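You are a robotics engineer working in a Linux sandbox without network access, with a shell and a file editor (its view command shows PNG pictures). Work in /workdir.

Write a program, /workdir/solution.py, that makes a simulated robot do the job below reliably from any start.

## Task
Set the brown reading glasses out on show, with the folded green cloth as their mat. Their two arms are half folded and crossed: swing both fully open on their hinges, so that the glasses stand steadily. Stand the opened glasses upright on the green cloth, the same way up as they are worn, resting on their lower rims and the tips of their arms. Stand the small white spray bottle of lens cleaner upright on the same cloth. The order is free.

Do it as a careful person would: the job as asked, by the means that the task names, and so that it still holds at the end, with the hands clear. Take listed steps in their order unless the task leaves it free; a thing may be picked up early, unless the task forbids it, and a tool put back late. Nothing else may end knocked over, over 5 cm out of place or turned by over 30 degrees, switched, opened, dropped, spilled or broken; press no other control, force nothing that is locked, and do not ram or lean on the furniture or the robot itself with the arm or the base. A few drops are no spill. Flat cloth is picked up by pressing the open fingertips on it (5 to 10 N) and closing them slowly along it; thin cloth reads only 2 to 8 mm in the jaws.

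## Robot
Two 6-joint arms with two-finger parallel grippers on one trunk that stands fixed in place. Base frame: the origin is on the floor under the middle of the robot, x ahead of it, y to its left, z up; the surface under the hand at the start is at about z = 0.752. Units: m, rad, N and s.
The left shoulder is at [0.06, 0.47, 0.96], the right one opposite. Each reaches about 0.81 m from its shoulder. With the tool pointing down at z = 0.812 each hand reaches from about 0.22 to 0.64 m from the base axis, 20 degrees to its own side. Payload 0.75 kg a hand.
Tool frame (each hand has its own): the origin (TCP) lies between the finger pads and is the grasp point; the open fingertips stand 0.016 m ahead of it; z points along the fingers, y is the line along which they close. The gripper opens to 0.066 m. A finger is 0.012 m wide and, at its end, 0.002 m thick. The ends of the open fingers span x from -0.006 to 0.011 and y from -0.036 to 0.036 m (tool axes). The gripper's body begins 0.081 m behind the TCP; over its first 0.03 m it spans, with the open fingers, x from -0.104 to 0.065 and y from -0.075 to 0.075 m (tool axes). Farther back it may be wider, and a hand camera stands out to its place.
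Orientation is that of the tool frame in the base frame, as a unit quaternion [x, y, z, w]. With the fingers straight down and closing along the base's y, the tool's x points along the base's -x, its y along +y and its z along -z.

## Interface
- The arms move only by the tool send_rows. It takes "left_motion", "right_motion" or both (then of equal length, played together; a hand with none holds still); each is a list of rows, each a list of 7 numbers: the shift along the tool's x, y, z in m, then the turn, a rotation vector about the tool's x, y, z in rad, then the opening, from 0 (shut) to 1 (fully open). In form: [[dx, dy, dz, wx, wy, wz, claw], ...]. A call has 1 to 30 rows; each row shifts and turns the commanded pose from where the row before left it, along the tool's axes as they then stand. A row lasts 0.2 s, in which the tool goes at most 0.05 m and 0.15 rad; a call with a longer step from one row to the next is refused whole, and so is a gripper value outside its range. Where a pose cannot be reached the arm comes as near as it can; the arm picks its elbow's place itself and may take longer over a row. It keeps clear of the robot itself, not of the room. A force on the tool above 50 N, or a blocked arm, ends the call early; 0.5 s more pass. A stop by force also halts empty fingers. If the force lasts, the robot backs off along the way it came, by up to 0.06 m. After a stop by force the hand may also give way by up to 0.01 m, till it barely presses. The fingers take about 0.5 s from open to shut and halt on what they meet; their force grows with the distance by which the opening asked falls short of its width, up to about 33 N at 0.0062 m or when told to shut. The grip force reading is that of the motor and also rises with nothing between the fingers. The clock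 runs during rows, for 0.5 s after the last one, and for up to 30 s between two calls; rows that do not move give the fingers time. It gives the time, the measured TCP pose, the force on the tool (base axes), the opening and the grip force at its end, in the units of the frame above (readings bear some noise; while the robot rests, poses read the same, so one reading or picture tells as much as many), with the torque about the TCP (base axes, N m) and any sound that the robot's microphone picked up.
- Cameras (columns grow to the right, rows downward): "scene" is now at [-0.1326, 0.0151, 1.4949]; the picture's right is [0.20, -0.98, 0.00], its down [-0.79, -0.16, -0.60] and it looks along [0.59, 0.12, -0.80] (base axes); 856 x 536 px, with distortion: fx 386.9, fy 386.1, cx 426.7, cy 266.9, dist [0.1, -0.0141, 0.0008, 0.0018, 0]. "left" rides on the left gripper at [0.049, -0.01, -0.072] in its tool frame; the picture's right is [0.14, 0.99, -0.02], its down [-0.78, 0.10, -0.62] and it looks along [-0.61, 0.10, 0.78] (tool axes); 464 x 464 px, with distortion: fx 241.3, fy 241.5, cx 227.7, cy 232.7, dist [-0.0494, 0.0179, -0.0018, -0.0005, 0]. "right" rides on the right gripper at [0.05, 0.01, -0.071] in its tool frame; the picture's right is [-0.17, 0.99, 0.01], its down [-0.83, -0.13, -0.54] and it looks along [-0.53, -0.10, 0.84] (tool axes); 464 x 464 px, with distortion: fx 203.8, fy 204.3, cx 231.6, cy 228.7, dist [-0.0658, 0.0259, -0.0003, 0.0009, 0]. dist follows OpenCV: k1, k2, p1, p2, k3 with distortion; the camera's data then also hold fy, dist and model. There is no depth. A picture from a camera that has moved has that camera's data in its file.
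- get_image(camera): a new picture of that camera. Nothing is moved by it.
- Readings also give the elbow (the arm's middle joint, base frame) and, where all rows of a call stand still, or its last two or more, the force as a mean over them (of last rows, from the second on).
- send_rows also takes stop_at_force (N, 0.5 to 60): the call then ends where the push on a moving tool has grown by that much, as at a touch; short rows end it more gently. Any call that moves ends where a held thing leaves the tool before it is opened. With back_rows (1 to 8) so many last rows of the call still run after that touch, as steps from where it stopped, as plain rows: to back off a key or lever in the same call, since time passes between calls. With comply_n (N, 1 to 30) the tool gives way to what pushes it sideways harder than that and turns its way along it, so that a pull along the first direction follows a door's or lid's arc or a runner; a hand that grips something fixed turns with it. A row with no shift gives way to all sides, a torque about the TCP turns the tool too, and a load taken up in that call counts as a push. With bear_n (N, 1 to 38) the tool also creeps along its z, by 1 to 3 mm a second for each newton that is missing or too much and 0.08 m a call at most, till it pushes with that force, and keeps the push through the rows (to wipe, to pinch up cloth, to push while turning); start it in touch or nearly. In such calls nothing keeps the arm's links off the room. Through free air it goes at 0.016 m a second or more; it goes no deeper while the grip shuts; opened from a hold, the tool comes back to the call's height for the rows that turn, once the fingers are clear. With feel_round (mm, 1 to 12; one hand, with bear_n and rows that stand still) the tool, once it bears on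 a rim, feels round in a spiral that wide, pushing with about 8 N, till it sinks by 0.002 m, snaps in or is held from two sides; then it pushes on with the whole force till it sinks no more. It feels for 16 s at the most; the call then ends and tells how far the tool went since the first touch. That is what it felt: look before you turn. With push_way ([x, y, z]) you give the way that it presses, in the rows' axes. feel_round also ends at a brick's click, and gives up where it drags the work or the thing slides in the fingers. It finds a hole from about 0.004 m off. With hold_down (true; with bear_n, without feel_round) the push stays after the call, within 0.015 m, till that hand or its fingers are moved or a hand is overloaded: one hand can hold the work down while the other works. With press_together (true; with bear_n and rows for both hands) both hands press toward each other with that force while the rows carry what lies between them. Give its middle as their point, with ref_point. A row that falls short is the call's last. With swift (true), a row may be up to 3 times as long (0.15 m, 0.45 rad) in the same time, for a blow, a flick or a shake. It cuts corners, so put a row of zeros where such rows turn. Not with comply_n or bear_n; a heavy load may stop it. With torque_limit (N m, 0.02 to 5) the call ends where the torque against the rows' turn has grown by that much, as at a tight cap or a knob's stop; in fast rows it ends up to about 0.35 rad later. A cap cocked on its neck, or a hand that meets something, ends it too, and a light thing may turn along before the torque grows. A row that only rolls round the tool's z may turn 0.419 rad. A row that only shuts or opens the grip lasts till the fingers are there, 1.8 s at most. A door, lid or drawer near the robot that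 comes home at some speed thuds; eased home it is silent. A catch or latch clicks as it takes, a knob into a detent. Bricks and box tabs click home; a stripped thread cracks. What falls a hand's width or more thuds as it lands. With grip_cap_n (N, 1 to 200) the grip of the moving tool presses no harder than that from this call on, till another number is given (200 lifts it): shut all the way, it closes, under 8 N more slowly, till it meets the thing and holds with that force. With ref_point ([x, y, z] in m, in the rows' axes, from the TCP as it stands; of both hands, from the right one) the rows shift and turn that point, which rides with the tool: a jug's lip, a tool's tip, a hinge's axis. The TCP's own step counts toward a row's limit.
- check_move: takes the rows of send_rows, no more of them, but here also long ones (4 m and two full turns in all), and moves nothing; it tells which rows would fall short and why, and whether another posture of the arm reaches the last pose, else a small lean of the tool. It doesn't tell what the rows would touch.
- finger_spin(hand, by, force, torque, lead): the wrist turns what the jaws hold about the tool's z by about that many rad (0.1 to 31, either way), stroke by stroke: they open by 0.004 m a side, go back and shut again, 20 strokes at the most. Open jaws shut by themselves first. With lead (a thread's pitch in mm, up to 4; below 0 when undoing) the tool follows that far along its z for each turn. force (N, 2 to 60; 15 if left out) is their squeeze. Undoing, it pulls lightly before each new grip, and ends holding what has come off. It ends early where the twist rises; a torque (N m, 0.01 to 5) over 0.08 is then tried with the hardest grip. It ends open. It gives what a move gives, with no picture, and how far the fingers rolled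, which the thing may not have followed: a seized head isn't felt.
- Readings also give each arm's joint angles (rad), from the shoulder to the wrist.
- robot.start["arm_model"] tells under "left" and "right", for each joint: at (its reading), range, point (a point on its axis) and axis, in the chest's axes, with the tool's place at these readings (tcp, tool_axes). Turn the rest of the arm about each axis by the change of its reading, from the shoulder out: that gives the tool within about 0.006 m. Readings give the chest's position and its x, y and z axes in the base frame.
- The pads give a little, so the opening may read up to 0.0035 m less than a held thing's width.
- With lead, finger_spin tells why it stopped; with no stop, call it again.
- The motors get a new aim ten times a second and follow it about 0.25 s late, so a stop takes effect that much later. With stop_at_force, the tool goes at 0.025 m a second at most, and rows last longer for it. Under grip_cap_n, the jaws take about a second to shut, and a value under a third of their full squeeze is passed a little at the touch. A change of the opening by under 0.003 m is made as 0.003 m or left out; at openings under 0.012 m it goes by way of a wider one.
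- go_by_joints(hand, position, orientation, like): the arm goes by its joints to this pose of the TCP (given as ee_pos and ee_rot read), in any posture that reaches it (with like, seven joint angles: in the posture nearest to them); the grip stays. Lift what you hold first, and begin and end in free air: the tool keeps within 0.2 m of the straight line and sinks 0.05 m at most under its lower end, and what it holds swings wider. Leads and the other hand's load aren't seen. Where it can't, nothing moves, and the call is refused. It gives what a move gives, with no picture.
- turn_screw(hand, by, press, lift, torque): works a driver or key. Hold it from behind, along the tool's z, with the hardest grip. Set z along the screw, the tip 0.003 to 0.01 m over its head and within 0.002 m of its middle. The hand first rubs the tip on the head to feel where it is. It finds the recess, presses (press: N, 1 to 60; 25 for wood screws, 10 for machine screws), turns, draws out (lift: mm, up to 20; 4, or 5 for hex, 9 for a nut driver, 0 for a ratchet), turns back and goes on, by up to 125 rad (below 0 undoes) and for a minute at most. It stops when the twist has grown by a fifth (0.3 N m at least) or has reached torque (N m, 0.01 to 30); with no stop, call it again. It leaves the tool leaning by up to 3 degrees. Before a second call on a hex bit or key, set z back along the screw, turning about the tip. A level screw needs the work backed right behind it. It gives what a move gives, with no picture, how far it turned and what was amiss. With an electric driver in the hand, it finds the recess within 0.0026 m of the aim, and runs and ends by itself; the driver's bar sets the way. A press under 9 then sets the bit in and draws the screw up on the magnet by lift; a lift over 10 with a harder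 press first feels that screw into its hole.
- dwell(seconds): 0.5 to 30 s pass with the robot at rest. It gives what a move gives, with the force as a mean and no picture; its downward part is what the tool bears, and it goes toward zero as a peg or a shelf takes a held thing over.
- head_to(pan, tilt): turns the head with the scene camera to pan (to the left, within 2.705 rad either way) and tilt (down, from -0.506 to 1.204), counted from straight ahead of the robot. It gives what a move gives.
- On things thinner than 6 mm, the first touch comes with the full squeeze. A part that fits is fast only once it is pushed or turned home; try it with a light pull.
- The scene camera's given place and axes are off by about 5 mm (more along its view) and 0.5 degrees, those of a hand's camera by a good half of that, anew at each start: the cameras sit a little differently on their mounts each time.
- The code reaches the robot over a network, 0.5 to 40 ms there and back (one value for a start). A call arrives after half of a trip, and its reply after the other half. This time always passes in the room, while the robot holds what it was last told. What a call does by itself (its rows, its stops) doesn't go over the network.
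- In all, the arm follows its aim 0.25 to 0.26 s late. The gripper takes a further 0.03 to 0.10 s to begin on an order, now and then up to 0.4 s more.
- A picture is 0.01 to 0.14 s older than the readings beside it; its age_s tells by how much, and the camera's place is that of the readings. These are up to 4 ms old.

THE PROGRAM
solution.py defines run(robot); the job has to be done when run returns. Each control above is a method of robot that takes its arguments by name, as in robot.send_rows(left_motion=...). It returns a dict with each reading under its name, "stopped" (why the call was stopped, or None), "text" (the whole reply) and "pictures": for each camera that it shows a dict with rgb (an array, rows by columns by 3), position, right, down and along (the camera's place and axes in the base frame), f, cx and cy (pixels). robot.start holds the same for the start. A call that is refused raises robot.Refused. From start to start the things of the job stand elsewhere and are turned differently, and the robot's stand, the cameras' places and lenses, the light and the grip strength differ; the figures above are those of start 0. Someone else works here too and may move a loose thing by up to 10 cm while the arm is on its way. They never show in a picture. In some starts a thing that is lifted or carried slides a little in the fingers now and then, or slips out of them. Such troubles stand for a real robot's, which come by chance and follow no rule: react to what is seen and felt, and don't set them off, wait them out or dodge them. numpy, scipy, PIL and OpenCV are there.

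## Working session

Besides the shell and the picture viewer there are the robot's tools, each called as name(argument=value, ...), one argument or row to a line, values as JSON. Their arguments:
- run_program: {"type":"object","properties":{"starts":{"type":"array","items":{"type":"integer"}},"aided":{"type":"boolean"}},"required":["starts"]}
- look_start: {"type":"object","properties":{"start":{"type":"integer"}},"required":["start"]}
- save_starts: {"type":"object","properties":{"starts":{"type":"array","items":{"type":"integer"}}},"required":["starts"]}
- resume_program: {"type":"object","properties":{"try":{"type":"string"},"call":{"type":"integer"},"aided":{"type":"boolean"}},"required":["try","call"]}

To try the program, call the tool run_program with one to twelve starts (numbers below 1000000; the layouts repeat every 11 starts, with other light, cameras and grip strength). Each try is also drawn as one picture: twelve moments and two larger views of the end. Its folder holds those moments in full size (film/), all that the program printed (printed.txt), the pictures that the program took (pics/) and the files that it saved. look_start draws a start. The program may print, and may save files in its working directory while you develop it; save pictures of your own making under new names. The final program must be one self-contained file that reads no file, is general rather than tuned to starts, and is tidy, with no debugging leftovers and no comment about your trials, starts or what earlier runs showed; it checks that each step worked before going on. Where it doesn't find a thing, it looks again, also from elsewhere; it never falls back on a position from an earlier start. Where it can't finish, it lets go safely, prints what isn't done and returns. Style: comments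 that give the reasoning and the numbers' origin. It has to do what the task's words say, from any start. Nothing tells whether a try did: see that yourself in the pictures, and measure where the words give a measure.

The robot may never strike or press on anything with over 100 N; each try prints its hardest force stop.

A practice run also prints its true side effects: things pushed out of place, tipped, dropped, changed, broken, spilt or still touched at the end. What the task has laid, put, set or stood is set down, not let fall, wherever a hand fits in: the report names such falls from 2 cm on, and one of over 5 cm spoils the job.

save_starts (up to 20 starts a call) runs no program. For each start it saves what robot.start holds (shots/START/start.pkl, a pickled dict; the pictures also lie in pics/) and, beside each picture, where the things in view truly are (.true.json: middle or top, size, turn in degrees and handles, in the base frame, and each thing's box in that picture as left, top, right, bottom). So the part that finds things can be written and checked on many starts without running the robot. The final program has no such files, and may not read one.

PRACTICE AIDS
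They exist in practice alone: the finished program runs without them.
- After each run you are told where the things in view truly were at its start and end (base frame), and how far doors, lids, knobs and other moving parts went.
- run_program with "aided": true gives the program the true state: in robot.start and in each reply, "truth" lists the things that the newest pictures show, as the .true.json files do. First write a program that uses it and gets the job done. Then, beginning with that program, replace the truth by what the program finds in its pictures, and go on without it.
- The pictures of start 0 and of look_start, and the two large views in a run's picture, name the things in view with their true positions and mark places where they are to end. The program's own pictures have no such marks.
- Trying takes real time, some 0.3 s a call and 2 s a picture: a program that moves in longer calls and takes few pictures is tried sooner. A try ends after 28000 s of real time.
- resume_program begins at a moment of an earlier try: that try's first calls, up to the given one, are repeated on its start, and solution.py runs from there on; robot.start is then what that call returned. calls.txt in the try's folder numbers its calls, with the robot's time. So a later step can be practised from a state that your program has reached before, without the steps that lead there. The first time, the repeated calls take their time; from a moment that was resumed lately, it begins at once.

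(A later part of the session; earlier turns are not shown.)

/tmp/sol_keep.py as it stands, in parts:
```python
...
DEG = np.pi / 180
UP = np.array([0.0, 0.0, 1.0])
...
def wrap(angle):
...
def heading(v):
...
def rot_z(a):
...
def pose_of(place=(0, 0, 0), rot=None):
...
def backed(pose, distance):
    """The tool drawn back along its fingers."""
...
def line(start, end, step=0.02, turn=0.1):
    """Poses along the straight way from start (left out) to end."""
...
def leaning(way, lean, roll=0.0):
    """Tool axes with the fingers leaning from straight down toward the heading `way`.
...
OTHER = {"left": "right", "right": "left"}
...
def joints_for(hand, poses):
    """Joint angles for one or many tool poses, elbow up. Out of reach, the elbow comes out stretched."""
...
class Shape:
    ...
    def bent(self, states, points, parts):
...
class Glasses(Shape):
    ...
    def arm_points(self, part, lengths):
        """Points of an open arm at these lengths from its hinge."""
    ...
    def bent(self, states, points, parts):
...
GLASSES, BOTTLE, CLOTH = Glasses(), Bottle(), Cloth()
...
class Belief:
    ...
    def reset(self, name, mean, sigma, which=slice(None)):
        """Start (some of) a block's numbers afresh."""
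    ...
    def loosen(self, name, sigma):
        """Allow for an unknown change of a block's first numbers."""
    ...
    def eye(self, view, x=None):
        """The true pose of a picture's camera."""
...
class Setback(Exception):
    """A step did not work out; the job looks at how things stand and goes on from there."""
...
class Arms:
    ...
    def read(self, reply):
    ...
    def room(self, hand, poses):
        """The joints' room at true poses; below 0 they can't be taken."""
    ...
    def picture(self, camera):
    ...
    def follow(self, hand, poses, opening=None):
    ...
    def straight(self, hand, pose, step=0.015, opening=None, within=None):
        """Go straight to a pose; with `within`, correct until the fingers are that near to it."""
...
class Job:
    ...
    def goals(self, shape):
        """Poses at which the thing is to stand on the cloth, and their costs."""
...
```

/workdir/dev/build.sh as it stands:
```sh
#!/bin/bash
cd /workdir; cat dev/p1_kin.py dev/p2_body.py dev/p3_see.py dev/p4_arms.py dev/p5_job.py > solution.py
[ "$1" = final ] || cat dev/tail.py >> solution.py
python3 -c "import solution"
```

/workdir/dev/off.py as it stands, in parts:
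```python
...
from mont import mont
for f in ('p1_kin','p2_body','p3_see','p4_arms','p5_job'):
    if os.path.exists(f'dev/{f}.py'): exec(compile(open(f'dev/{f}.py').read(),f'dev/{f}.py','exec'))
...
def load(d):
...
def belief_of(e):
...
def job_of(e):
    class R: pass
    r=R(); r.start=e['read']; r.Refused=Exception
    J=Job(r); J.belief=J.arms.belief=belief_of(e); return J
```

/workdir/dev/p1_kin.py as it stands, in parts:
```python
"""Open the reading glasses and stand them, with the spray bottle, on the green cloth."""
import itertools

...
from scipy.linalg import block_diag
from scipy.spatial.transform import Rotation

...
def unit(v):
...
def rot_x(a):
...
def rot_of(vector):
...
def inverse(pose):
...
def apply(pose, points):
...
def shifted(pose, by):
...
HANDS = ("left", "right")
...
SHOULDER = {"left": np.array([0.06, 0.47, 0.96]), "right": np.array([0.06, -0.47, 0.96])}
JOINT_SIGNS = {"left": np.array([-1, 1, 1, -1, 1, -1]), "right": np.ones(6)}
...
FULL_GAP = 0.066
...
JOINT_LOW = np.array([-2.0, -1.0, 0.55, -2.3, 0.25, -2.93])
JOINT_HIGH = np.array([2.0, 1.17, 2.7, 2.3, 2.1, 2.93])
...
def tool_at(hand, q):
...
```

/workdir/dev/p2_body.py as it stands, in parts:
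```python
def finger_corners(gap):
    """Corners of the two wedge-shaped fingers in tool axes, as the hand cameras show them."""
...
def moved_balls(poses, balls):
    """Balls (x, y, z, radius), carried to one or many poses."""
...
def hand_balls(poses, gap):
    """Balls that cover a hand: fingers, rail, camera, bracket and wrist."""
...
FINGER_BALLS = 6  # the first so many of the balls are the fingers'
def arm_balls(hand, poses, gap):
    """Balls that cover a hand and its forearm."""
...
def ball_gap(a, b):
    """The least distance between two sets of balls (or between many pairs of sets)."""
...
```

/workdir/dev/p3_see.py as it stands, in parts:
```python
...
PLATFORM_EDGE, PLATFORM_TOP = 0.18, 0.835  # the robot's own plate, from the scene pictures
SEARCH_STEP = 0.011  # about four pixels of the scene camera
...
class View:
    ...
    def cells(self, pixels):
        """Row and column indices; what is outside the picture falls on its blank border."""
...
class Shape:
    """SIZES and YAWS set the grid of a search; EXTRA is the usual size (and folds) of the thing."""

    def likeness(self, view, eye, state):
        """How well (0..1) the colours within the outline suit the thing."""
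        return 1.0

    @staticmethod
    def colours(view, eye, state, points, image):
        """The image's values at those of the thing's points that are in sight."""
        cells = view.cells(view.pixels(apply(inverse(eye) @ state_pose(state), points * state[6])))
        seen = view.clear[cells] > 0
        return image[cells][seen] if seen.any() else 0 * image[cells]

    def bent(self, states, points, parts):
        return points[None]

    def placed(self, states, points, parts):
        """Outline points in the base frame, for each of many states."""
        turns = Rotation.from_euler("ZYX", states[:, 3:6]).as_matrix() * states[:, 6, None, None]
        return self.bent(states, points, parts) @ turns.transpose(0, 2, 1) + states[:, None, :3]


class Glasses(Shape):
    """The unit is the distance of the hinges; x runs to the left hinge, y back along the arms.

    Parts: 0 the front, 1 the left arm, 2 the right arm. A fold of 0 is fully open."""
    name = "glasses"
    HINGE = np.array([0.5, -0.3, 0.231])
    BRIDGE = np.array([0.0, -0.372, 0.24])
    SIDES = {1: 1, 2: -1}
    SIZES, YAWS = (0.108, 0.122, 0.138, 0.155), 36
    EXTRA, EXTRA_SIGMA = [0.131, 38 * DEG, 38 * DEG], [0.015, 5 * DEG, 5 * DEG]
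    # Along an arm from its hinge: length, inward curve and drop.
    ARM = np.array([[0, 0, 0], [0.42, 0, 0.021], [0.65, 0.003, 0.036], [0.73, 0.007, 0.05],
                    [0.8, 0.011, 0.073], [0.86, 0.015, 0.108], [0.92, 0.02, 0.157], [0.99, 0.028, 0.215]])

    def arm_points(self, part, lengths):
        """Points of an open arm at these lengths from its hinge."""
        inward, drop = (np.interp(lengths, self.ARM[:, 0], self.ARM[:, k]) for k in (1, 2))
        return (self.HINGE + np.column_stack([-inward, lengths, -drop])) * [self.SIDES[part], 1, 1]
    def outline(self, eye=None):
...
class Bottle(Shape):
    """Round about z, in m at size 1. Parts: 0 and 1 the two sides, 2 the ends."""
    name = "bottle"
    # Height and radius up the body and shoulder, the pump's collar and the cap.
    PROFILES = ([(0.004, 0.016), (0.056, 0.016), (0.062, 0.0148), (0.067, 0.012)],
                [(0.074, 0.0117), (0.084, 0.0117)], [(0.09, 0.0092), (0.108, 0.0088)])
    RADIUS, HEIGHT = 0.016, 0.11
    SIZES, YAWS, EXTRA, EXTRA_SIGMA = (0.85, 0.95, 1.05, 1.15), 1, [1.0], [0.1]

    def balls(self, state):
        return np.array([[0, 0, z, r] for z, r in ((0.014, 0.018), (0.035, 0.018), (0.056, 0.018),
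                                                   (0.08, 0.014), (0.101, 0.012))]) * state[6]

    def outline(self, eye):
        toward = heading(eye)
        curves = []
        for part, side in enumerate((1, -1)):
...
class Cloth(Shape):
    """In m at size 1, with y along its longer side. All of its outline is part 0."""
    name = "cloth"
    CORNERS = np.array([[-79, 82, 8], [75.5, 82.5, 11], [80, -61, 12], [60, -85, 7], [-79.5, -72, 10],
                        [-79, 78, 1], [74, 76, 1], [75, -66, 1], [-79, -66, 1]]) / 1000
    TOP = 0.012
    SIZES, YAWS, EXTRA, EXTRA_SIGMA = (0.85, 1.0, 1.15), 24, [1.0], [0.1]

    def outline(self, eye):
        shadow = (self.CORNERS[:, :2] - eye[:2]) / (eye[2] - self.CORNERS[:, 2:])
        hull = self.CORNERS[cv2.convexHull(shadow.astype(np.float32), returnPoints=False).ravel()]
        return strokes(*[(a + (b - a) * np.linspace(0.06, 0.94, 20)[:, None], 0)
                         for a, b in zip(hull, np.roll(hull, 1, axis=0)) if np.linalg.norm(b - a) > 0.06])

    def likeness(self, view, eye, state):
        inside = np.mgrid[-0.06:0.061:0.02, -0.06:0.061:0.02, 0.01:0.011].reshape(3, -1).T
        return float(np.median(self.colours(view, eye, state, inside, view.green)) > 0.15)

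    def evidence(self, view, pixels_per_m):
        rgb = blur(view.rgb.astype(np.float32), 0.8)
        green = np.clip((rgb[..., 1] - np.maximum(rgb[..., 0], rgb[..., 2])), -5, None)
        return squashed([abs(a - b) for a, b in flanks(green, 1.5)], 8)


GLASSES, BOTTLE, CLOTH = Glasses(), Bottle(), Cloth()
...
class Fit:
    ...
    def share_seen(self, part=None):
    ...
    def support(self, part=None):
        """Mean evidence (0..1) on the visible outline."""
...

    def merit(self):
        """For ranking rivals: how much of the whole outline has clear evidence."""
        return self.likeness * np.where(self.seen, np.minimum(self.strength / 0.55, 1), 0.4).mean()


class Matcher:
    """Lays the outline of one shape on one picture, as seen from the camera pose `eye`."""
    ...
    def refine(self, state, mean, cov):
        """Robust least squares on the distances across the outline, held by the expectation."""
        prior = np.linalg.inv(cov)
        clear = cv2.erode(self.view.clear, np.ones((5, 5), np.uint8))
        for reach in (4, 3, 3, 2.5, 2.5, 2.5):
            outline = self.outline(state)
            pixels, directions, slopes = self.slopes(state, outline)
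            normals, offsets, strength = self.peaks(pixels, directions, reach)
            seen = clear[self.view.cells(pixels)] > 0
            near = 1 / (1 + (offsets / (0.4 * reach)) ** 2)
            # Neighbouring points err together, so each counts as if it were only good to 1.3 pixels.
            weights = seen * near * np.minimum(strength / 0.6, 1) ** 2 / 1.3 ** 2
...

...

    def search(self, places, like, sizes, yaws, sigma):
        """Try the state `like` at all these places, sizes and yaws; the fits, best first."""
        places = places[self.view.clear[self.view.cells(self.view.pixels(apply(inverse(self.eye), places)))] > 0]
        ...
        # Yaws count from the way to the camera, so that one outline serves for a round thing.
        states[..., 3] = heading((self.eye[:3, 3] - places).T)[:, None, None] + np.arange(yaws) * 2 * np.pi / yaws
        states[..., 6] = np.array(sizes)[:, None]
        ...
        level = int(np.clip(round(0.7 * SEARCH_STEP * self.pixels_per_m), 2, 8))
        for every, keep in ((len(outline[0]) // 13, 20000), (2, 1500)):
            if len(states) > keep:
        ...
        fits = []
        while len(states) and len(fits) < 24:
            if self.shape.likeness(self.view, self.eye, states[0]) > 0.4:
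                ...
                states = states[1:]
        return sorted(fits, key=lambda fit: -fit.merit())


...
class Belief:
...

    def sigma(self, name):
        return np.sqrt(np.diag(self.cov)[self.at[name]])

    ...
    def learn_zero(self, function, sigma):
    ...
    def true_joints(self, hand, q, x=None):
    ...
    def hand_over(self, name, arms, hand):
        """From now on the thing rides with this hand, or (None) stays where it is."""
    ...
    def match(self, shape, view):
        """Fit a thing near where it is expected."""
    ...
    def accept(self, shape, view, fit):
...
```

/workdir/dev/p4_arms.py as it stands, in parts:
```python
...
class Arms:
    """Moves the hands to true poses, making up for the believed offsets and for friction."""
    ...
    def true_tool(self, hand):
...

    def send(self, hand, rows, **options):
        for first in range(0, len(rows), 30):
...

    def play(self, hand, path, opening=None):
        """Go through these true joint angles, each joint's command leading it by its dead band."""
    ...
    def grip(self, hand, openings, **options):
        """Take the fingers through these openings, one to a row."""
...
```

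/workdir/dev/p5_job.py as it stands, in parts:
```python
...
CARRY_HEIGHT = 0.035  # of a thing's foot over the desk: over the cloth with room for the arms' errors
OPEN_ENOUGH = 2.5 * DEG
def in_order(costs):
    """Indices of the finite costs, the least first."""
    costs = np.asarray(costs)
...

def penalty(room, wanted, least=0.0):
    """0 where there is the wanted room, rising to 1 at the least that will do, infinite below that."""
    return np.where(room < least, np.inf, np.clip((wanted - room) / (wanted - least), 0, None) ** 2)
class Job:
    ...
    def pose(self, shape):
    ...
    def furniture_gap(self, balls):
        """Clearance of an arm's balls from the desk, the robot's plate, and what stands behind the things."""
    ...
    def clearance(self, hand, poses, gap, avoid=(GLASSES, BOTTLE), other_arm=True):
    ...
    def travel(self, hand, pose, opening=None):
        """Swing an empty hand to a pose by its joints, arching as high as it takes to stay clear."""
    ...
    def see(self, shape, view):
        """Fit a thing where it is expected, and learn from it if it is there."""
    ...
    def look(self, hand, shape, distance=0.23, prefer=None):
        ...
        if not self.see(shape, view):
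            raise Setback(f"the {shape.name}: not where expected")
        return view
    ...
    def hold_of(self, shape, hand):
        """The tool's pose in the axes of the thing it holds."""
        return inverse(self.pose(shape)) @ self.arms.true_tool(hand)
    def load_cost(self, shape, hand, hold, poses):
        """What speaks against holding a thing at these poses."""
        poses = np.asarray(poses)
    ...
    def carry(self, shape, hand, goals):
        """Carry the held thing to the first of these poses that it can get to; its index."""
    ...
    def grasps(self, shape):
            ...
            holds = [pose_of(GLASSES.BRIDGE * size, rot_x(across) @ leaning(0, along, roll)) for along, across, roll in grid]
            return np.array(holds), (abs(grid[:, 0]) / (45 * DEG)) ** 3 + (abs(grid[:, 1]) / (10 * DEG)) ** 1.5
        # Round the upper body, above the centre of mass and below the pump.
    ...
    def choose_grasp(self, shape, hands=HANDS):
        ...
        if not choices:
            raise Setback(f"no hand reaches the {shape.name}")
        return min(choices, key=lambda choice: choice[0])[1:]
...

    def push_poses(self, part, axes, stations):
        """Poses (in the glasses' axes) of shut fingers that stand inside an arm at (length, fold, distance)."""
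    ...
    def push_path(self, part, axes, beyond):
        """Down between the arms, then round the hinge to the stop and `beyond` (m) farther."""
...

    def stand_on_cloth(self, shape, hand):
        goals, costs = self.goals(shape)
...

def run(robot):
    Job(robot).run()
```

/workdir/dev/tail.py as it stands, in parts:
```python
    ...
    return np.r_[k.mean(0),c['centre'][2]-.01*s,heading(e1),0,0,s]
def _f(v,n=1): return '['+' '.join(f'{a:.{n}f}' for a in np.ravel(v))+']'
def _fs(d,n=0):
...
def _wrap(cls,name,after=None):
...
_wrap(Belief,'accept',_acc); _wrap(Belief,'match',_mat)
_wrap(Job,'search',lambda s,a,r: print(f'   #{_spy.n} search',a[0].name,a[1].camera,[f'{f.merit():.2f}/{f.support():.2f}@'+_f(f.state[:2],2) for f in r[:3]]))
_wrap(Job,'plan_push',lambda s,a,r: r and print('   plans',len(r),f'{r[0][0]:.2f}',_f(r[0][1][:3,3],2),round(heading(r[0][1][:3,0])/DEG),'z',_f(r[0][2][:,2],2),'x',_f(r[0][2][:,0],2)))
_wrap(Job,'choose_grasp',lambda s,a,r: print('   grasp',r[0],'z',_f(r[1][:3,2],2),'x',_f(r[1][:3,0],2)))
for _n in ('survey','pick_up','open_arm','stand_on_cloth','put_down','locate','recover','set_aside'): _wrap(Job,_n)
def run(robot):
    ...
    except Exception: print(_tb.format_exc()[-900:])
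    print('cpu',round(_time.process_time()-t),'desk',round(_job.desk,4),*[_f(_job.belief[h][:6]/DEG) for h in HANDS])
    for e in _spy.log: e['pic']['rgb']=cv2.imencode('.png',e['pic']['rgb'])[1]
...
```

```bash
cd /workdir && python3 - <<'EOF'
s=open('dev/p5_job.py').read()
a=s.index("    def push_poses("); b=s.index("    def stand_on_cloth(")
s=s[:a]+'''    def push_path(self, part, axes, length, beyond):
        """Poses, in the glasses' axes, of shut fingers that open an arm by pushing at this length from its hinge.

        They are: above the arms, down inside this one, five round the hinge to the stop and
        `beyond` (m) farther, off the arm again, and above. `axes` may hold many tool orientations."""
        state, side = self.belief["glasses"], GLASSES.SIDES[part]
        size, fold = state[6], max(state[6 + part], 0)
        hinge = (GLASSES.HINGE * [side, 1, 1] - UP * np.interp(length, *GLASSES.ARM[:, ::2].T)) * size
        # Where the fingers' four outer edges cross the level of the TCP, which is that of the arm.
        corners = np.vstack([c[1::2] for c in finger_corners(0.0)]) @ np.swapaxes(axes, -1, -2)
        tips, roots = corners[..., [0, 1, 4, 5], :], corners[..., [2, 3, 6, 7], :]
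        section = tips + (roots - tips) * np.clip(tips[..., 2:] / (tips - roots)[..., 2:], 0, 1)

        def inside(angle, distance):
            outward, along = rot_z(side * angle)[:, 0] * side, rot_z(side * angle)[:, 1]
            poses = np.tile(np.eye(4), axes.shape[:-2] + (1, 1))
            poses[..., :3, :3] = axes
            poses[..., :3, 3] = (hinge + along * length * size
                                 - outward * ((section @ outward).max(axis=-1, keepdims=True) + distance))
            return poses

        poses = [inside(fold, 0.007), *(inside(fold * (1 - t), -beyond * t) for t in np.linspace(0, 1, 5)), inside(0, 0.012)]
        return np.stack([backed(poses[0], 0.055), *poses, backed(poses[-1], 0.055)], axis=-3)

    def plan_push(self, part, holder):
        """Where to hold the glasses, how to turn the other hand and where to push; best choices first."""
        pusher, hold, now = OTHER[holder], self.hold_of(GLASSES, holder), self.pose(GLASSES)
        state = self.belief["glasses"]
        axes = np.array([leaning(*np.multiply(angles, DEG)) for angles in
                         itertools.product(range(-195, 16, 15), (30, 38, 45, 52), range(0, 360, 15))])
        lengths = np.array([0.5, 0.57, 0.65, 0.74])
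        paths = np.concatenate([self.push_path(part, axes, length, 0.004)[:, [0, 1, 4, 6, 8]] for length in lengths])
        lengths, balls = np.repeat(lengths, len(axes)), hand_balls(paths[:, 1:4], 0.0)
        other_arm = GLASSES.bent(state[None], GLASSES.arm_points(3 - part, np.linspace(0, 1, 20)), np.full(20, 3 - part))
        other_arm = np.column_stack([other_arm[0] * state[6], np.zeros(20)])
        costs = (3 * penalty(ball_gap(balls, hand_balls(hold, 0.004)).min(axis=1), 0.04, 0.01)
                 + 2 * penalty(ball_gap(balls[:, :, :FINGER_BALLS], other_arm).min(axis=1), 0.012, 0.002)
                 + 2 * (1 + paths[:, 0, 2, 2]) - lengths)
        usable = in_order(costs)[:200]
        under_rims = pose_of([0, -GLASSES.BRIDGE[1] * state[6], 0])
        stations = np.array([pose_of([x, y, self.desk + CARRY_HEIGHT], rot_z(yaw)) @ under_rims
                             for x in np.arange(0.3, self.far - 0.03, 0.04) for y in np.arange(-0.2, 0.21, 0.05)
                             for yaw in np.arange(0, 360, 15) * DEG] + [now])
        turns = abs(wrap(heading(stations[:, :3, 0].T) - heading(now[:3, 0])))
        station_costs = (self.load_cost(GLASSES, holder, hold, stations) + 0.15 * turns
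                         + np.linalg.norm((stations - now)[:, :3, 3], axis=1))
        plans = []
        for s in in_order(station_costs) if usable else []:
            poses = stations[s] @ paths[usable]
            total = (station_costs[s] + costs[usable] + penalty(self.arms.room(pusher, poses).min(axis=1), 0.2, 0.05)
                     + penalty(self.furniture_gap(hand_balls(poses[:, 1], 0.0)), 0.025, 0.008))
            for i in in_order(total)[:1]:
                gap = self.clearance(pusher, poses[i], 0.0, [BOTTLE], other_arm=False).min()
                gap = min(gap, ball_gap(arm_balls(pusher, poses[i], 0.0), arm_balls(holder, stations[s] @ hold, 0.004)).min())
                plans.append((total[i] + penalty(gap, 0.025, 0.008), stations[s], paths[usable[i], 0, :3, :3], lengths[usable[i]]))
        return [plans[i] for i in in_order([plan[0] for plan in plans])]

    def open_arm(self, part, holder):
        arms, pusher = self.arms, OTHER[holder]
        plans = self.plan_push(part, holder)[:30]
        index = self.carry(GLASSES, holder, [plan[1] for plan in plans])
        if index is None:
            raise Setback("no place where both hands reach the glasses")
        axes, length = plans[index][2:]
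        self.look(pusher, GLASSES, prefer=self.pose(GLASSES) @ self.push_path(part, axes, length, 0)[0])
        for beyond in (0.002, 0.005, 0.009):
            self.travel(pusher, self.pose(GLASSES) @ self.push_path(part, axes, length, beyond)[0], 0.0)
            self.see(GLASSES, arms.picture(pusher))
            path = self.pose(GLASSES) @ self.push_path(part, axes, length, beyond)
            arms.straight(pusher, backed(path[1], 0.03), within=0.003)
            arms.straight(pusher, path[1], 0.01)
            self.see(GLASSES, arms.picture(pusher))
            arms.follow(pusher, [p for a, b in zip(path[1:-3], path[2:-2]) for p in line(a, b, 0.006)])
            arms.straight(pusher, path[-3], within=0.0015)
            self.belief.reset("glasses", 3 * DEG, 10 * DEG, 6 + part)
            self.belief.loosen("glasses", [0.001, 0.001, 0.001, 0.03, 0.03, 0.03])
            self.see(GLASSES, arms.picture(pusher))
            self.see(GLASSES, arms.picture(holder))
            arms.picture("scene")
            arms.follow(pusher, line(path[-3], path[-2], 0.006) + line(path[-2], path[-1]))
            self.belief.loosen("glasses", [0.001, 0.001, 0.001, 0.03, 0.03, 0.03, 0, 0.05, 0.05])
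            self.look(pusher, GLASSES)
            if self.belief["glasses"][6 + part] < OPEN_ENOUGH:
                return
        raise Setback("an arm of the glasses does not open")

'''+s[b:]
s=s.replace("(abs(grid[:, 0]) / (45 * DEG)) ** 3 + (abs(grid[:, 1]) / (10 * DEG)) ** 1.5","((abs(grid[:, 0]) - 40 * DEG) / (22 * DEG)) ** 2 + (abs(grid[:, 1]) / (10 * DEG)) ** 1.5")
open('dev/p5_job.py','w').write(s)
s=open('dev/tail.py').read()
s=s.replace("'x',_f(r[0][2][:,0],2)))\n_wrap(Job,'choose","'x',_f(r[0][2][:,0],2),r[0][3]))\n_wrap(Job,'choose")
open('dev/tail.py','w').write(s)
EOF
dev/build.sh
```

```text
(no output)
```

run_program(
  starts=[9],
  aided=true,
)

```text
start 9: the program ran to its end; ended at 89 s after 51 calls; force stops 0; side effects: reading glasses is still touched; picture: runs/007_start9/film.png
truly, at the start (base frame, m): reading glasses left temple middle [0.471, -0.064, 0.762], turned to 33.8 degrees (shut 84.0, open 0.0); reading glasses right temple middle [0.498, -0.052, 0.762], turned to 41.3 degrees (shut 88.0, open 0.0); reading glasses middle [0.475, 0.01, 0.762], turned -169.0 degrees; folded cleaning cloth middle [0.285, 0.186, 0.748]; spray bottle middle [0.487, 0.153, 0.782], turned -88.0 degrees; spray cap middle [0.487, 0.153, 0.838], turned -88.0 degrees; spray pump middle [0.487, 0.153, 0.79], turned -88.0 degrees; grey sunglasses middle [0.617, 0.253, 0.757], turned -95.0 degrees; blue glasses case middle [0.61, 0.254, 0.75], turned -94.0 degrees; blue glasses case lid middle [0.663, 0.251, 0.788], turned to 100.0 degrees (shut 0.0, open 100.0); cleaner lid middle [0.543, -0.379, 0.832], turned to -0.0 degrees (shut 0.0, open 98.0); lens brush middle [0.593, -0.203, 0.747], turned -72.0 degrees; cleaner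 start button middle [0.486, -0.444, 0.823], slid to -0.0 (shut 0.0, open 0.002); ultrasonic cleaner middle [0.532, -0.38, 0.781], turned -86.0 degrees
truly, at the end (base frame, m): reading glasses left temple middle [0.236, -0.047, 0.798], turned to 0.0 degrees (shut 84.0, open 0.0); reading glasses right temple middle [0.349, -0.11, 0.798], turned to -0.0 degrees (shut 88.0, open 0.0); reading glasses middle [0.335, -0.002, 0.801], turned 151.0 degrees; folded cleaning cloth middle [0.285, 0.186, 0.748]; spray bottle middle [0.487, 0.153, 0.782], turned -88.0 degrees; spray pump middle [0.487, 0.153, 0.79], turned -88.0 degrees; spray cap middle [0.487, 0.153, 0.838], turned -88.0 degrees; lens brush middle [0.593, -0.203, 0.747], turned -72.0 degrees; cleaner start button middle [0.486, -0.444, 0.823], slid to -0.0 (shut 0.0, open 0.002); cleaner lid middle [0.543, -0.379, 0.832], turned to -0.0 degrees (shut 0.0, open 98.0); blue glasses case middle [0.61, 0.254, 0.75], turned -94.0 degrees; grey sunglasses middle [0.617, 0.253, 0.757], turned -95.0 degrees; refill cap middle [0.481, -0.63, 0.837], turned -74.0 degrees; ultrasonic cleaner middle [0.532, -0.38, 0.781], turned -86.0 degrees; keyboard middle [0.727, -0.435, 1.027], turned -84.0 degrees; blue glasses case lid middle [0.663, 0.251, 0.788], turned to 100.0 degrees (shut 0.0, open 100.0)
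truly, parts that move: reading glasses left temple turns from 84 (shut) to 0 (open) degrees: 33.8 at the start, 0 to 33.9 on the way, 0 at the end; reading glasses right temple turns from 88 (shut) to 0 (open) degrees: 41.3 at the start, -0 to 42.3 on the way, -0 at the end; blue glasses case lid turns from 0 (shut) to 100 (open) degrees: 100 at the start, 100 to 100 on the way, 100 at the end; cleaner lid turns from 0 (shut) to 98 (open) degrees: -0 at the start, -0 to -0 on the way, -0 at the end; cleaner start button slides from 0 (shut) to 2 (open) mm: -0 at the start, -0 to -0 on the way, -0 at the end; thumb stick turns from 0 (shut) to 20 (open) degrees: 0 at the start, 0 to 0 on the way, 0 at the end; grey sunglasses left temple turns from 84 (shut) to 0 (open) degrees: 83.5 at the start, 83.5 to 83.5 on the way, 83.5 at the end
seen 0.82 sur 2.5 L1.00 [0.64 0.53 0.58] gaps [2.5 0.0]
      ok [343 -50 776 -178 -1 -2 132 34 41] err [2.8 1.0 -0.3 -2.3 0.3 1.8 -0.1 0.1 0.1] fold [33.9 41.3]
   #25 r:glasses sup 0.57 seen 0.39 sur 2.0 L1.00 [0.74 0.36 0.30] gaps [2.5 0.0]
      ok [342 -50 776 -178 -1 -2 133 34 42] err [1.3 0.2 0.2 -2.1 -0.4 2.7 0.5 0.2 -0.2] fold [33.9 41.7]
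   #28 r:glasses sup 0.48 seen 0.29 sur 1.6 L1.00 [0.51 0.32 0.41] gaps [2.5 0.0]
      ok [342 -50 775 -177 -2 -4 133 2 42] err [3.5 -0.4 -1.0 -0.1 -0.7 1.9 0.7 1.7 1.5] fold [0.0 40.0]
   #29 l:glasses sup 0.51 seen 0.33 sur 1.0 L1.00 [0.33 0.03 0.76] gaps [2.5 0.0]
      ok [342 -50 775 -177 -1 -4 133 1 42] err [3.3 0.1 -0.7 0.1 -0.4 1.7 0.7 1.5 1.5] fold [0.0 40.0]
   #33 r:glasses sup 0.61 seen 0.78 sur 0.9 L1.00 [0.66 0.53 0.55] gaps [2.5 66.0]
      ok [342 -50 775 -178 -1 -4 133 0 41] err [2.9 0.1 -1.2 -1.6 -0.6 1.2 0.6 0.1 0.8] fold [0.0 40.0]
#33 t=59 open_arm 2 left
   plans 104 0.41 [0.32 -0.04 0.77] 150 z [0.68 -0.18 -0.71] x [0.59 -0.43 0.68] 0.74
   #37 r:glasses sup 0.64 seen 0.78 sur 0.8 L1.00 [0.70 0.58 0.55] gaps [2.5 66.0]
      ok [317 -44 777 150 0 -0 133 0 41] err [3.1 -1.6 -1.4 -1.9 -0.6 0.9 0.8 0.3 0.7] fold [-0.0 40.0]
   #39 r:glasses sup 0.54 seen 0.53 sur 1.5 L1.00 [0.64 0.35 0.59] gaps [2.5 0.0]
      ok [317 -43 777 150 -1 1 133 0 40] err [3.2 -0.8 -2.0 -1.4 -1.4 1.3 0.7 0.3 0.5] fold [-0.0 40.0]
   #42 r:glasses sup 0.40 seen 0.23 sur 3.1 L1.00 [0.00 0.39 0.26] gaps [2.8 0.0]
   #45 r:glasses sup 0.54 seen 0.24 sur 2.1 L1.00 [0.33 0.45 0.62] gaps [2.8 0.0]
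   #46 l:glasses sup 0.46 seen 0.32 sur 1.2 L1.00 [0.29 0.08 0.76] gaps [2.8 0.0]
      ok [317 -42 776 149 0 -0 133 0 11] err [2.2 -1.7 -0.1 -1.8 0.5 2.8 0.2 0.4 11.1] fold [0.0 -0.0]
   #50 r:glasses sup 0.63 seen 0.74 sur 2.1 L1.00 [0.71 0.56 0.53] gaps [2.5 66.0]
      ok [316 -42 776 149 -0 -1 133 1 1] err [2.4 -1.3 -1.7 -2.4 0.3 0.5 0.3 0.7 0.5] fold [0.0 -0.0]
#51 t=89 stand_on_cloth glasses left
Traceback (most recent call last):
  File "solution.py", line 1296, in run
    try: _job=Job(_spy); _job.run()
                         ~~~~~~~~^^
  File "solution.py", line 1225, in run
    self.stand_on_cloth(GLASSES, holder)
    ~~~~~~~~~~~~~~~~~~~^^^^^^^^^^^^^^^^^
  File "solution.py", line 1272, in g
    r=f(self,*a,**k)
  File "solution.py", line 1209, in stand_on_cloth
    raise Setback("cloth out of reach")
<run_path>.Setback: cloth out of reach

cpu 11 desk 0.7398 [0.2 0.5 -0.5 -0.7 0.1 0.1] [0.6 -0.3 0.6 -0.8 -1.6 -0.4]
```

View /workdir/runs/007_start9/film.png

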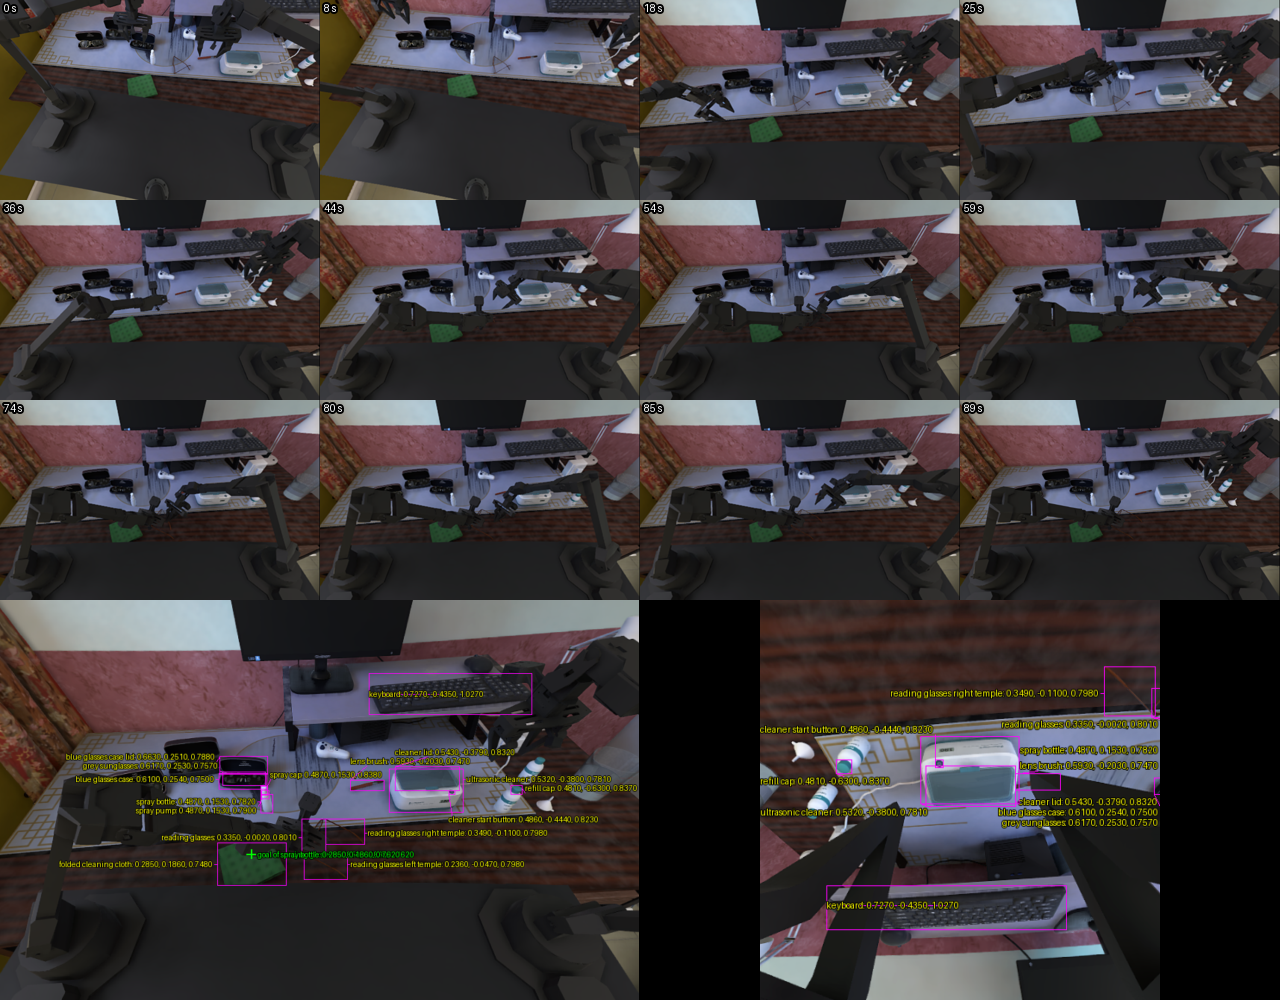

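```bash
cd /workdir && sed -n 10,26p runs/007_start9/printed.txt; cat > dev/t7.py <<'EOF'
exec(open('dev/off.py').read())
np.set_printoptions(precision=3)
log=load('runs/007_start9'); J=job_of(log[-1]); J.far=0.47
hold=J.hold_of(GLASSES,'left'); G,c=J.goals(GLASSES)
print(J.load_cost(GLASSES,'left',hold,G), joints_for('left',G@hold), J.clearance('left',G@hold,0.04,[BOTTLE],False))
print(J.arms.joints['left'])
EOF
python3 dev/t7.py; python3 dev/show.py runs/007_start9 4 380 22 25 28 29 30 33 46 50
```

```text
#6 t=18 pick_up glasses
   grasp left z [-0.64 0.00 -0.77] x [0.77 0.00 -0.64]
   #9 l:glasses sup 0.64 seen 1.00 sur 2.0 L1.00 [0.50 0.74 0.74] gaps [66.0 66.0]
      ok [476 -29 745 -168 0 0 129 34 41] err [-8.1 5.0 4.0 -0.1 0.1 0.2 -4.2 0.0 0.0] fold [33.8 41.3]
   grasp left z [-0.64 0.00 -0.77] x [0.77 0.00 -0.64]
   #11 l:glasses sup 0.65 seen 0.97 sur 1.2 L1.00 [0.52 0.70 0.77] gaps [66.0 66.0]
      ok [479 -30 742 -168 -0 0 130 34 42] err [-5.0 3.4 1.8 -0.2 -0.0 0.1 -2.5 0.4 0.2] fold [33.8 41.3]
   #14 l:glasses sup 0.53 seen 0.72 sur 2.3 L1.00 [0.47 0.49 0.70] gaps [40.0 66.0]
      ok [482 -31 740 -169 0 0 132 34 41] err [-1.8 2.3 -0.4 -0.3 0.0 0.1 -1.2 0.1 0.2] fold [33.8 41.3]
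   #17 l:glasses sup 0.52 seen 0.47 sur 1.5 L1.00 [0.31 0.50 0.74] gaps [2.5 66.0]
      ok [480 -28 759 -172 1 4 131 34 41] err [-0.5 2.2 -2.1 -3.9 1.7 3.2 -0.6 -0.0 0.1] fold [33.9 41.3]
#17 t=36 open_arm 1 left
   plans 98 5.44 [0.34 -0.05 0.78] 180 z [0.56 -0.56 -0.62] x [-0.60 0.24 -0.76] 0.5
   #20 r:glasses sup 0.61 seen 0.78 sur 2.9 L1.00 [0.67 0.53 0.54] gaps [2.5 66.0]
      ok [341 -51 775 -179 -0 -2 132 34 41] err [0.7 -0.1 -1.8 -3.3 0.8 2.3 -0.2 0.1 0.1] fold [33.9 41.3]
   #22 r:glasses sup 0.61 seen 0.82 sur 2.5 L1.00 [0.64 0.53 0.58] gaps [2.5 0.0]
      ok [343 -50 776 -178 -1 -2 132 34 41] err [2.8 1.0 -0.3 -2.3 0.3 1.8 -0.1 0.1 0.1] fold [33.9 41.3]
[  inf   inf 0.    0.655] [[-1.296  0.413  2.3    0.936  0.885 -2.571]
 [-1.085  0.797  1.456 -0.021  1.585  3.139]
 [-0.654  0.746  1.563 -0.678  1.233  2.357]
 [-0.56   0.363  2.425 -2.289  0.415  2.746]] [-0.028  0.009  0.047  0.054]
[-1.189  0.611  1.717  1.115  0.483 -1.599]
```

View /workdir/v/a.png

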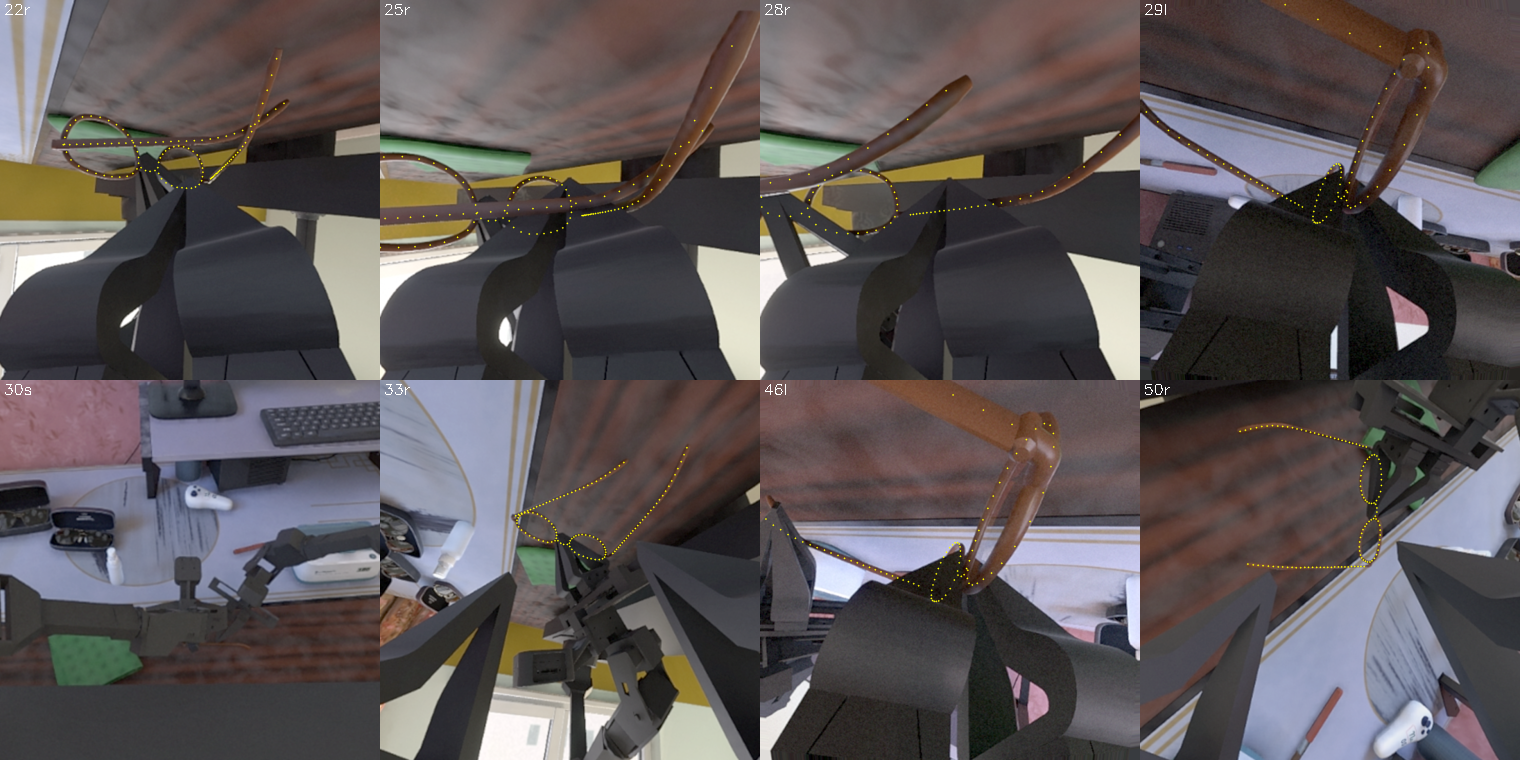

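```bash
cd /workdir && cp dev/p5_job.py dev/old_p5.py && cat > dev/p5_plan.py <<'EOF'


# ---------------------------------------------------------------- planning
# Choices are weighed by costs: 0 is ideal, 1 is a real drawback, infinite is ruled out.

CAMERA_IN_TOOL = np.array([0.05, 0.0, -0.072])
CLEAR_SIGHT = unit([-0.24, 0, 1])  # from the camera, midway between the picture's edge and the fingertips
CARRY_HEIGHT = 0.035  # of a thing's foot over the desk: over the cloth, with room for the arms' errors
OVER_GLASSES = 0.072  # the same, to pass over the glasses on the cloth
REGRASP = 2.5  # the cost of having to set a thing down and take it anew
HELD_GAP = {GLASSES: 0.004, BOTTLE: 2 * BOTTLE.RADIUS}
OPEN_GAP = {GLASSES: 0.036, BOTTLE: FULL_GAP}


def in_order(costs):
    """Indices of the finite costs, the least first."""
    costs = np.asarray(costs)
    return [i for i in np.argsort(costs) if np.isfinite(costs[i])]


def penalty(room, wanted, least=0.0):
    """0 where there is the wanted room, rising to 1 at the least that will do, infinite below that."""
    return np.where(room < least, np.inf, np.clip((wanted - room) / (wanted - least), 0, None) ** 2)


def grid_of(*values):
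    return np.array(list(itertools.product(*values)))


def level_poses(x, y, z, yaw):
    poses = np.tile(np.eye(4), (len(yaw), 1, 1))
    poses[:, 0, 3], poses[:, 1, 3], poses[:, 2, 3] = x, y, z
    poses[:, :3, :3] = Rotation.from_rotvec(np.outer(yaw, UP)).as_matrix()
    return poses


def block_gap(balls, *outside):
    """The least distance of balls from a block, given how far their centres lie outside each of its faces."""
    outside = np.array(outside)
    return (np.linalg.norm(np.maximum(outside, 0), axis=0) + np.minimum(outside.max(axis=0), 0)
            - balls[..., 3]).min(axis=-1)


class Chart:
    """The cheapest ways on which a hand can carry a thing level, over a grid of places and yaws.

    `poses` begins with the goals that were asked for and ends with the start."""
    STEP, TURN = 0.03, 15 * DEG

    def __init__(self, planner, shape, hand, hold, start, goals=(), height=CARRY_HEIGHT):
        self.hand, self.hold = hand, hold
        self.strain_at = lambda poses: planner.strain(shape, hand, hold, poses)
        x, y, yaw = grid_of(np.arange(0.21, 0.8, self.STEP), np.arange(-0.72, 0.73, self.STEP),
                            np.arange(0, 2 * np.pi - 0.01, self.TURN)).T
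        grid = level_poses(x, y, planner.desk + height, yaw)
        self.poses = np.array([*goals, *grid[planner.arms.room(hand, grid @ hold) > 0], start])
        self.strain = self.strain_at(self.poses)
        self.strain[-1] = min(self.strain[-1], 2)
        # In these measures, neighbours on the grid lie 1 apart.
        spots = np.column_stack([self.poses[:, :2, 3] / self.STEP, self.poses[:, :2, 0] / self.TURN])
        a, b = cKDTree(spots).query_pairs(1.75, output_type="ndarray").T
        joints = joints_for(hand, self.poses @ hold)
        swing = abs(joints[a] - joints[b]).max(axis=1)
        effort = 0.02 * (np.linalg.norm(spots[a] - spots[b], axis=1) + swing) * (1 + 2 * (self.strain[a] + self.strain[b]))
        good = np.isfinite(effort) & (swing < 0.7)  # more than that is a flip of the wrist
        graph = csr_matrix((effort[good] + 1e-9, (a[good], b[good])), shape=(len(spots),) * 2)
        way, self.before = dijkstra(graph, directed=False, indices=len(spots) - 1, return_predecessors=True)
        self.costs = way + self.strain

    def way_to(self, index):
        """Tool poses from the start to this one of the poses, with corners cut where that does no harm."""
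        nodes = [index]
        while self.before[nodes[0]] >= 0:
            nodes.insert(0, self.before[nodes[0]])
        way = [self.poses[-1]]
        while len(nodes) > 1:
            for ahead in range(len(nodes) - 1, 0, -1):
                leg = np.array(line(self.poses[nodes[0]], self.poses[nodes[ahead]], 0.018, 0.09))
                swing = abs(np.diff(joints_for(self.hand, [way[-1], *leg] @ self.hold), axis=0)).max()
                if swing < 0.3 and self.strain_at(leg).max() < self.strain[nodes[:ahead + 1]].max() + 0.05:
                    break
            way, nodes = [*way, *leg], nodes[ahead:]
        return way @ self.hold


class Planner:
    """Chooses poses and ways from what is believed; it moves nothing."""

    def __init__(self, arms):
        self.arms, self.belief = arms, arms.belief
        self.found_at = {}  # where glasses and bottle stood first: the desk is free round these places

    @property
    def desk(self):
        return self.belief["desk"][0]

    def pose(self, shape):
        return self.belief.pose(shape.name, self.arms)

    def size(self, shape):
        return self.belief[shape.name][6]

    def hold_of(self, shape, hand):
        """The tool's pose in the axes of the thing it holds."""
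        return inverse(self.pose(shape)) @ self.arms.true_tool(hand)

    # ------------------------------------------------------------ keeping clear

    def thing_balls(self, but=None):
        return np.vstack([np.zeros((0, 4))] + [moved_balls(self.pose(s), s.balls(self.belief[s.name]))
                                               for s in (GLASSES, BOTTLE) if s is not but and s.name in self.belief])

    def arm_now(self, hand):
        return arm_balls(hand, self.arms.true_tool(hand), self.arms.gaps[hand])

    def clearance(self, balls, obstacles):
        """The least distance of an arm's balls from the robot's plate, the desk and other balls."""
        x, _, z, radius = np.moveaxis(balls, -1, 0)
        desk = (z - radius - self.desk - 0.005)[..., FINGER_BALLS:].min(axis=-1)
        return np.min([block_gap(balls, x - PLATFORM_EDGE, z - PLATFORM_TOP), desk, ball_gap(balls, obstacles)], axis=0)

    def crowding(self, balls):
        """The cost of nearing the crowded part of the desk.

        Behind the things and off to their sides stand cases and gadgets up to 0.1 high,
        and a shelf overhangs from 0.22 up."""
        x, y, z, _ = np.moveaxis(balls, -1, 0)
        places = np.array(list(self.found_at.values()) or [[0.5, 0.0]])
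        far, middle = places.mean(axis=0)
        aside = np.ptp(places[:, 1]) / 2 + 0.19 - abs(y - middle)
        gap = np.min([block_gap(balls, far + 0.1 - x, z - self.desk - 0.09),
                      block_gap(balls, far - 0.13 - x, aside, z - self.desk - 0.1),
                      block_gap(balls, far + 0.06 - x, self.desk + 0.22 - z)], axis=0)
        return (np.clip(0.025 - gap, 0, None) / 0.025) ** 2

    def hazard(self, hand, poses, gap, obstacles, wanted=0.03, least=0.005):
        balls = arm_balls(hand, poses, gap)
        return (penalty(self.arms.room(hand, poses), 0.12) + penalty(self.clearance(balls, obstacles), wanted, least)
                + self.crowding(balls))

    def strain(self, shape, hand, hold, poses):
        """What speaks against holding a thing at these poses."""
        obstacles, balls = self.thing_balls(but=shape), moved_balls(poses, shape.balls(self.belief[shape.name]))
        plate = block_gap(balls, balls[..., 0] - PLATFORM_EDGE)
        return (self.hazard(hand, poses @ hold, HELD_GAP[shape] + 0.02, obstacles) + self.crowding(balls)
                + penalty(np.minimum(ball_gap(balls, obstacles), plate), 0.035, 0.008))

    def swing(self, hand, pose, gap):
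        """Joint angles that take an empty hand to a pose, arching as high as it takes to stay clear."""
        start, end = self.arms.true_joints(hand), joints_for(hand, pose)
        obstacles = np.vstack([self.thing_balls(), self.arm_now(OTHER[hand])])
        ways = []
        for first, last, aside in itertools.product((0, 0.12, 0.25, 0.45), (0, 0.12, 0.25, 0.45), (0, 0.3)):
            inward = aside * JOINT_SIGNS[hand][0]  # away from the shelf
            corners = [start, start + [inward, -first, 0, 0, 0, 0], end + [inward, -last, 0, 0, 0, 0], end]
            corners[1:3] = np.clip(corners[1:3], np.minimum(JOINT_LOW, start), np.maximum(JOINT_HIGH, start))
            path = np.vstack([np.linspace(a, b, int(np.linalg.norm((b - a) * [1.8, 1.8, 1.3, 1, 1, 1]) / 0.13) + 2)[1:]
                              for a, b in zip(corners, corners[1:])])
            balls = arm_balls(hand, [tool_at(hand, q) for q in path], gap)
            risk = (np.clip(0.05 - self.clearance(balls, obstacles), 0, None) / 0.02) ** 2 + self.crowding(balls)
            ways.append((risk.max() + 0.1 * risk.sum() + 0.3 * (first + last + 2 * aside), path))
        return min(ways, key=lambda way: way[0])[1]

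    def viewpoint(self, hand, target, distance, prefer=None, shun=()):
        """Cost and pose of a hand for a look at a point: near the pose `prefer`, away from the places `shun`."""
        way = heading(target - SHOULDER[hand])
        grid = grid_of((-0.8, -0.4, 0, 0.4, 0.8), (0.1, 0.3, 0.5, 0.7, 0.9), np.arange(-2.5, 2.6, 0.5), (1, 1.25, 1.6))
        poses = np.array([pose_of(target, leaning(way + turn, lean, roll))
                          @ pose_of(-CAMERA_IN_TOOL - CLEAR_SIGHT * distance * farther)
                          for turn, lean, roll, farther in grid])
        prefer = self.arms.true_tool(hand) if prefer is None else prefer
        other = self.arm_now(OTHER[hand])
        eyes = poses[:, :3, :3] @ CAMERA_IN_TOOL + poses[:, :3, 3]
        sight = np.stack([np.column_stack([target + t * (eyes - target), np.zeros(len(eyes))]) for t in (0.4, 0.6)], axis=1)
        costs = (2 * self.hazard(hand, poses, FULL_GAP, np.vstack([self.thing_balls(), other]), 0.06, 0.025)
                 + np.clip(self.desk + 0.14 - poses[:, 2, 3], 0, None) / 0.02  # over a bottle, wherever it stands
                 + np.clip(0.04 - ball_gap(sight, other), 0, None) / 0.02
                 + 3 * (grid[:, 3] - 1) + 4 * abs(unit(eyes - target)[:, 2] - 0.82)  # aslant, so that heights show
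                 + 0.3 * abs(joints_for(hand, poses) - joints_for(hand, prefer)).sum(axis=1))
        for place in shun:
            costs += np.clip(0.12 - np.linalg.norm(eyes - place, axis=1), 0, None) / 0.02
        return costs.min(), poses[costs.argmin()]

    # ------------------------------------------------------------ places

    def on_cloth(self, points):
        """How far points lie inside the cloth's edge."""
        corners = CLOTH.CORNERS[:5, :2] * self.size(CLOTH)
        inward = unit(np.roll(corners, -1, axis=0) - corners)[:, ::-1] * [1, -1]
        return (apply(inverse(self.pose(CLOTH)), points)[..., :2] @ inward.T - (corners * inward).sum(axis=1)).min(axis=-1)

    def margin(self, shape, poses):
        """How far all that a thing stands on lies inside the cloth's edge."""
        feet = moved_balls(poses, shape.FEET * self.size(shape))
        return (self.on_cloth(feet[..., :3]) - feet[..., 3]).min(axis=-1)

    def goals(self, shape):
        """Poses at which the thing could stand on the cloth, and their costs."""
        cloth = self.pose(CLOTH)
        x, y, z = cloth[:3, 3] + UP * CLOTH.TOP * self.size(CLOTH)
        yaws = heading(cloth[:3, 0]) + np.arange(0, 360, 5) * DEG
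        if shape is GLASSES:
            # Opened, they are nearly as long as the cloth, so each yaw has one best place.
            dx, dy = grid_of(*[np.linspace(-0.021, 0.021, 29)] * 2).T
            poses = np.array([level_poses(x + dx, y + dy, z, np.full(len(dx), yaw)) for yaw in yaws])
            poses = poses @ pose_of(-GLASSES.FEET[:, :3].mean(axis=0) * self.size(shape))
            margins = self.margin(shape, poses)
            return poses[np.arange(len(yaws)), margins.argmax(axis=1)], (margins.max() - margins.max(axis=1)) / 0.002
        dx, dy = grid_of(*[np.linspace(-0.04, 0.04, 17)] * 2).T
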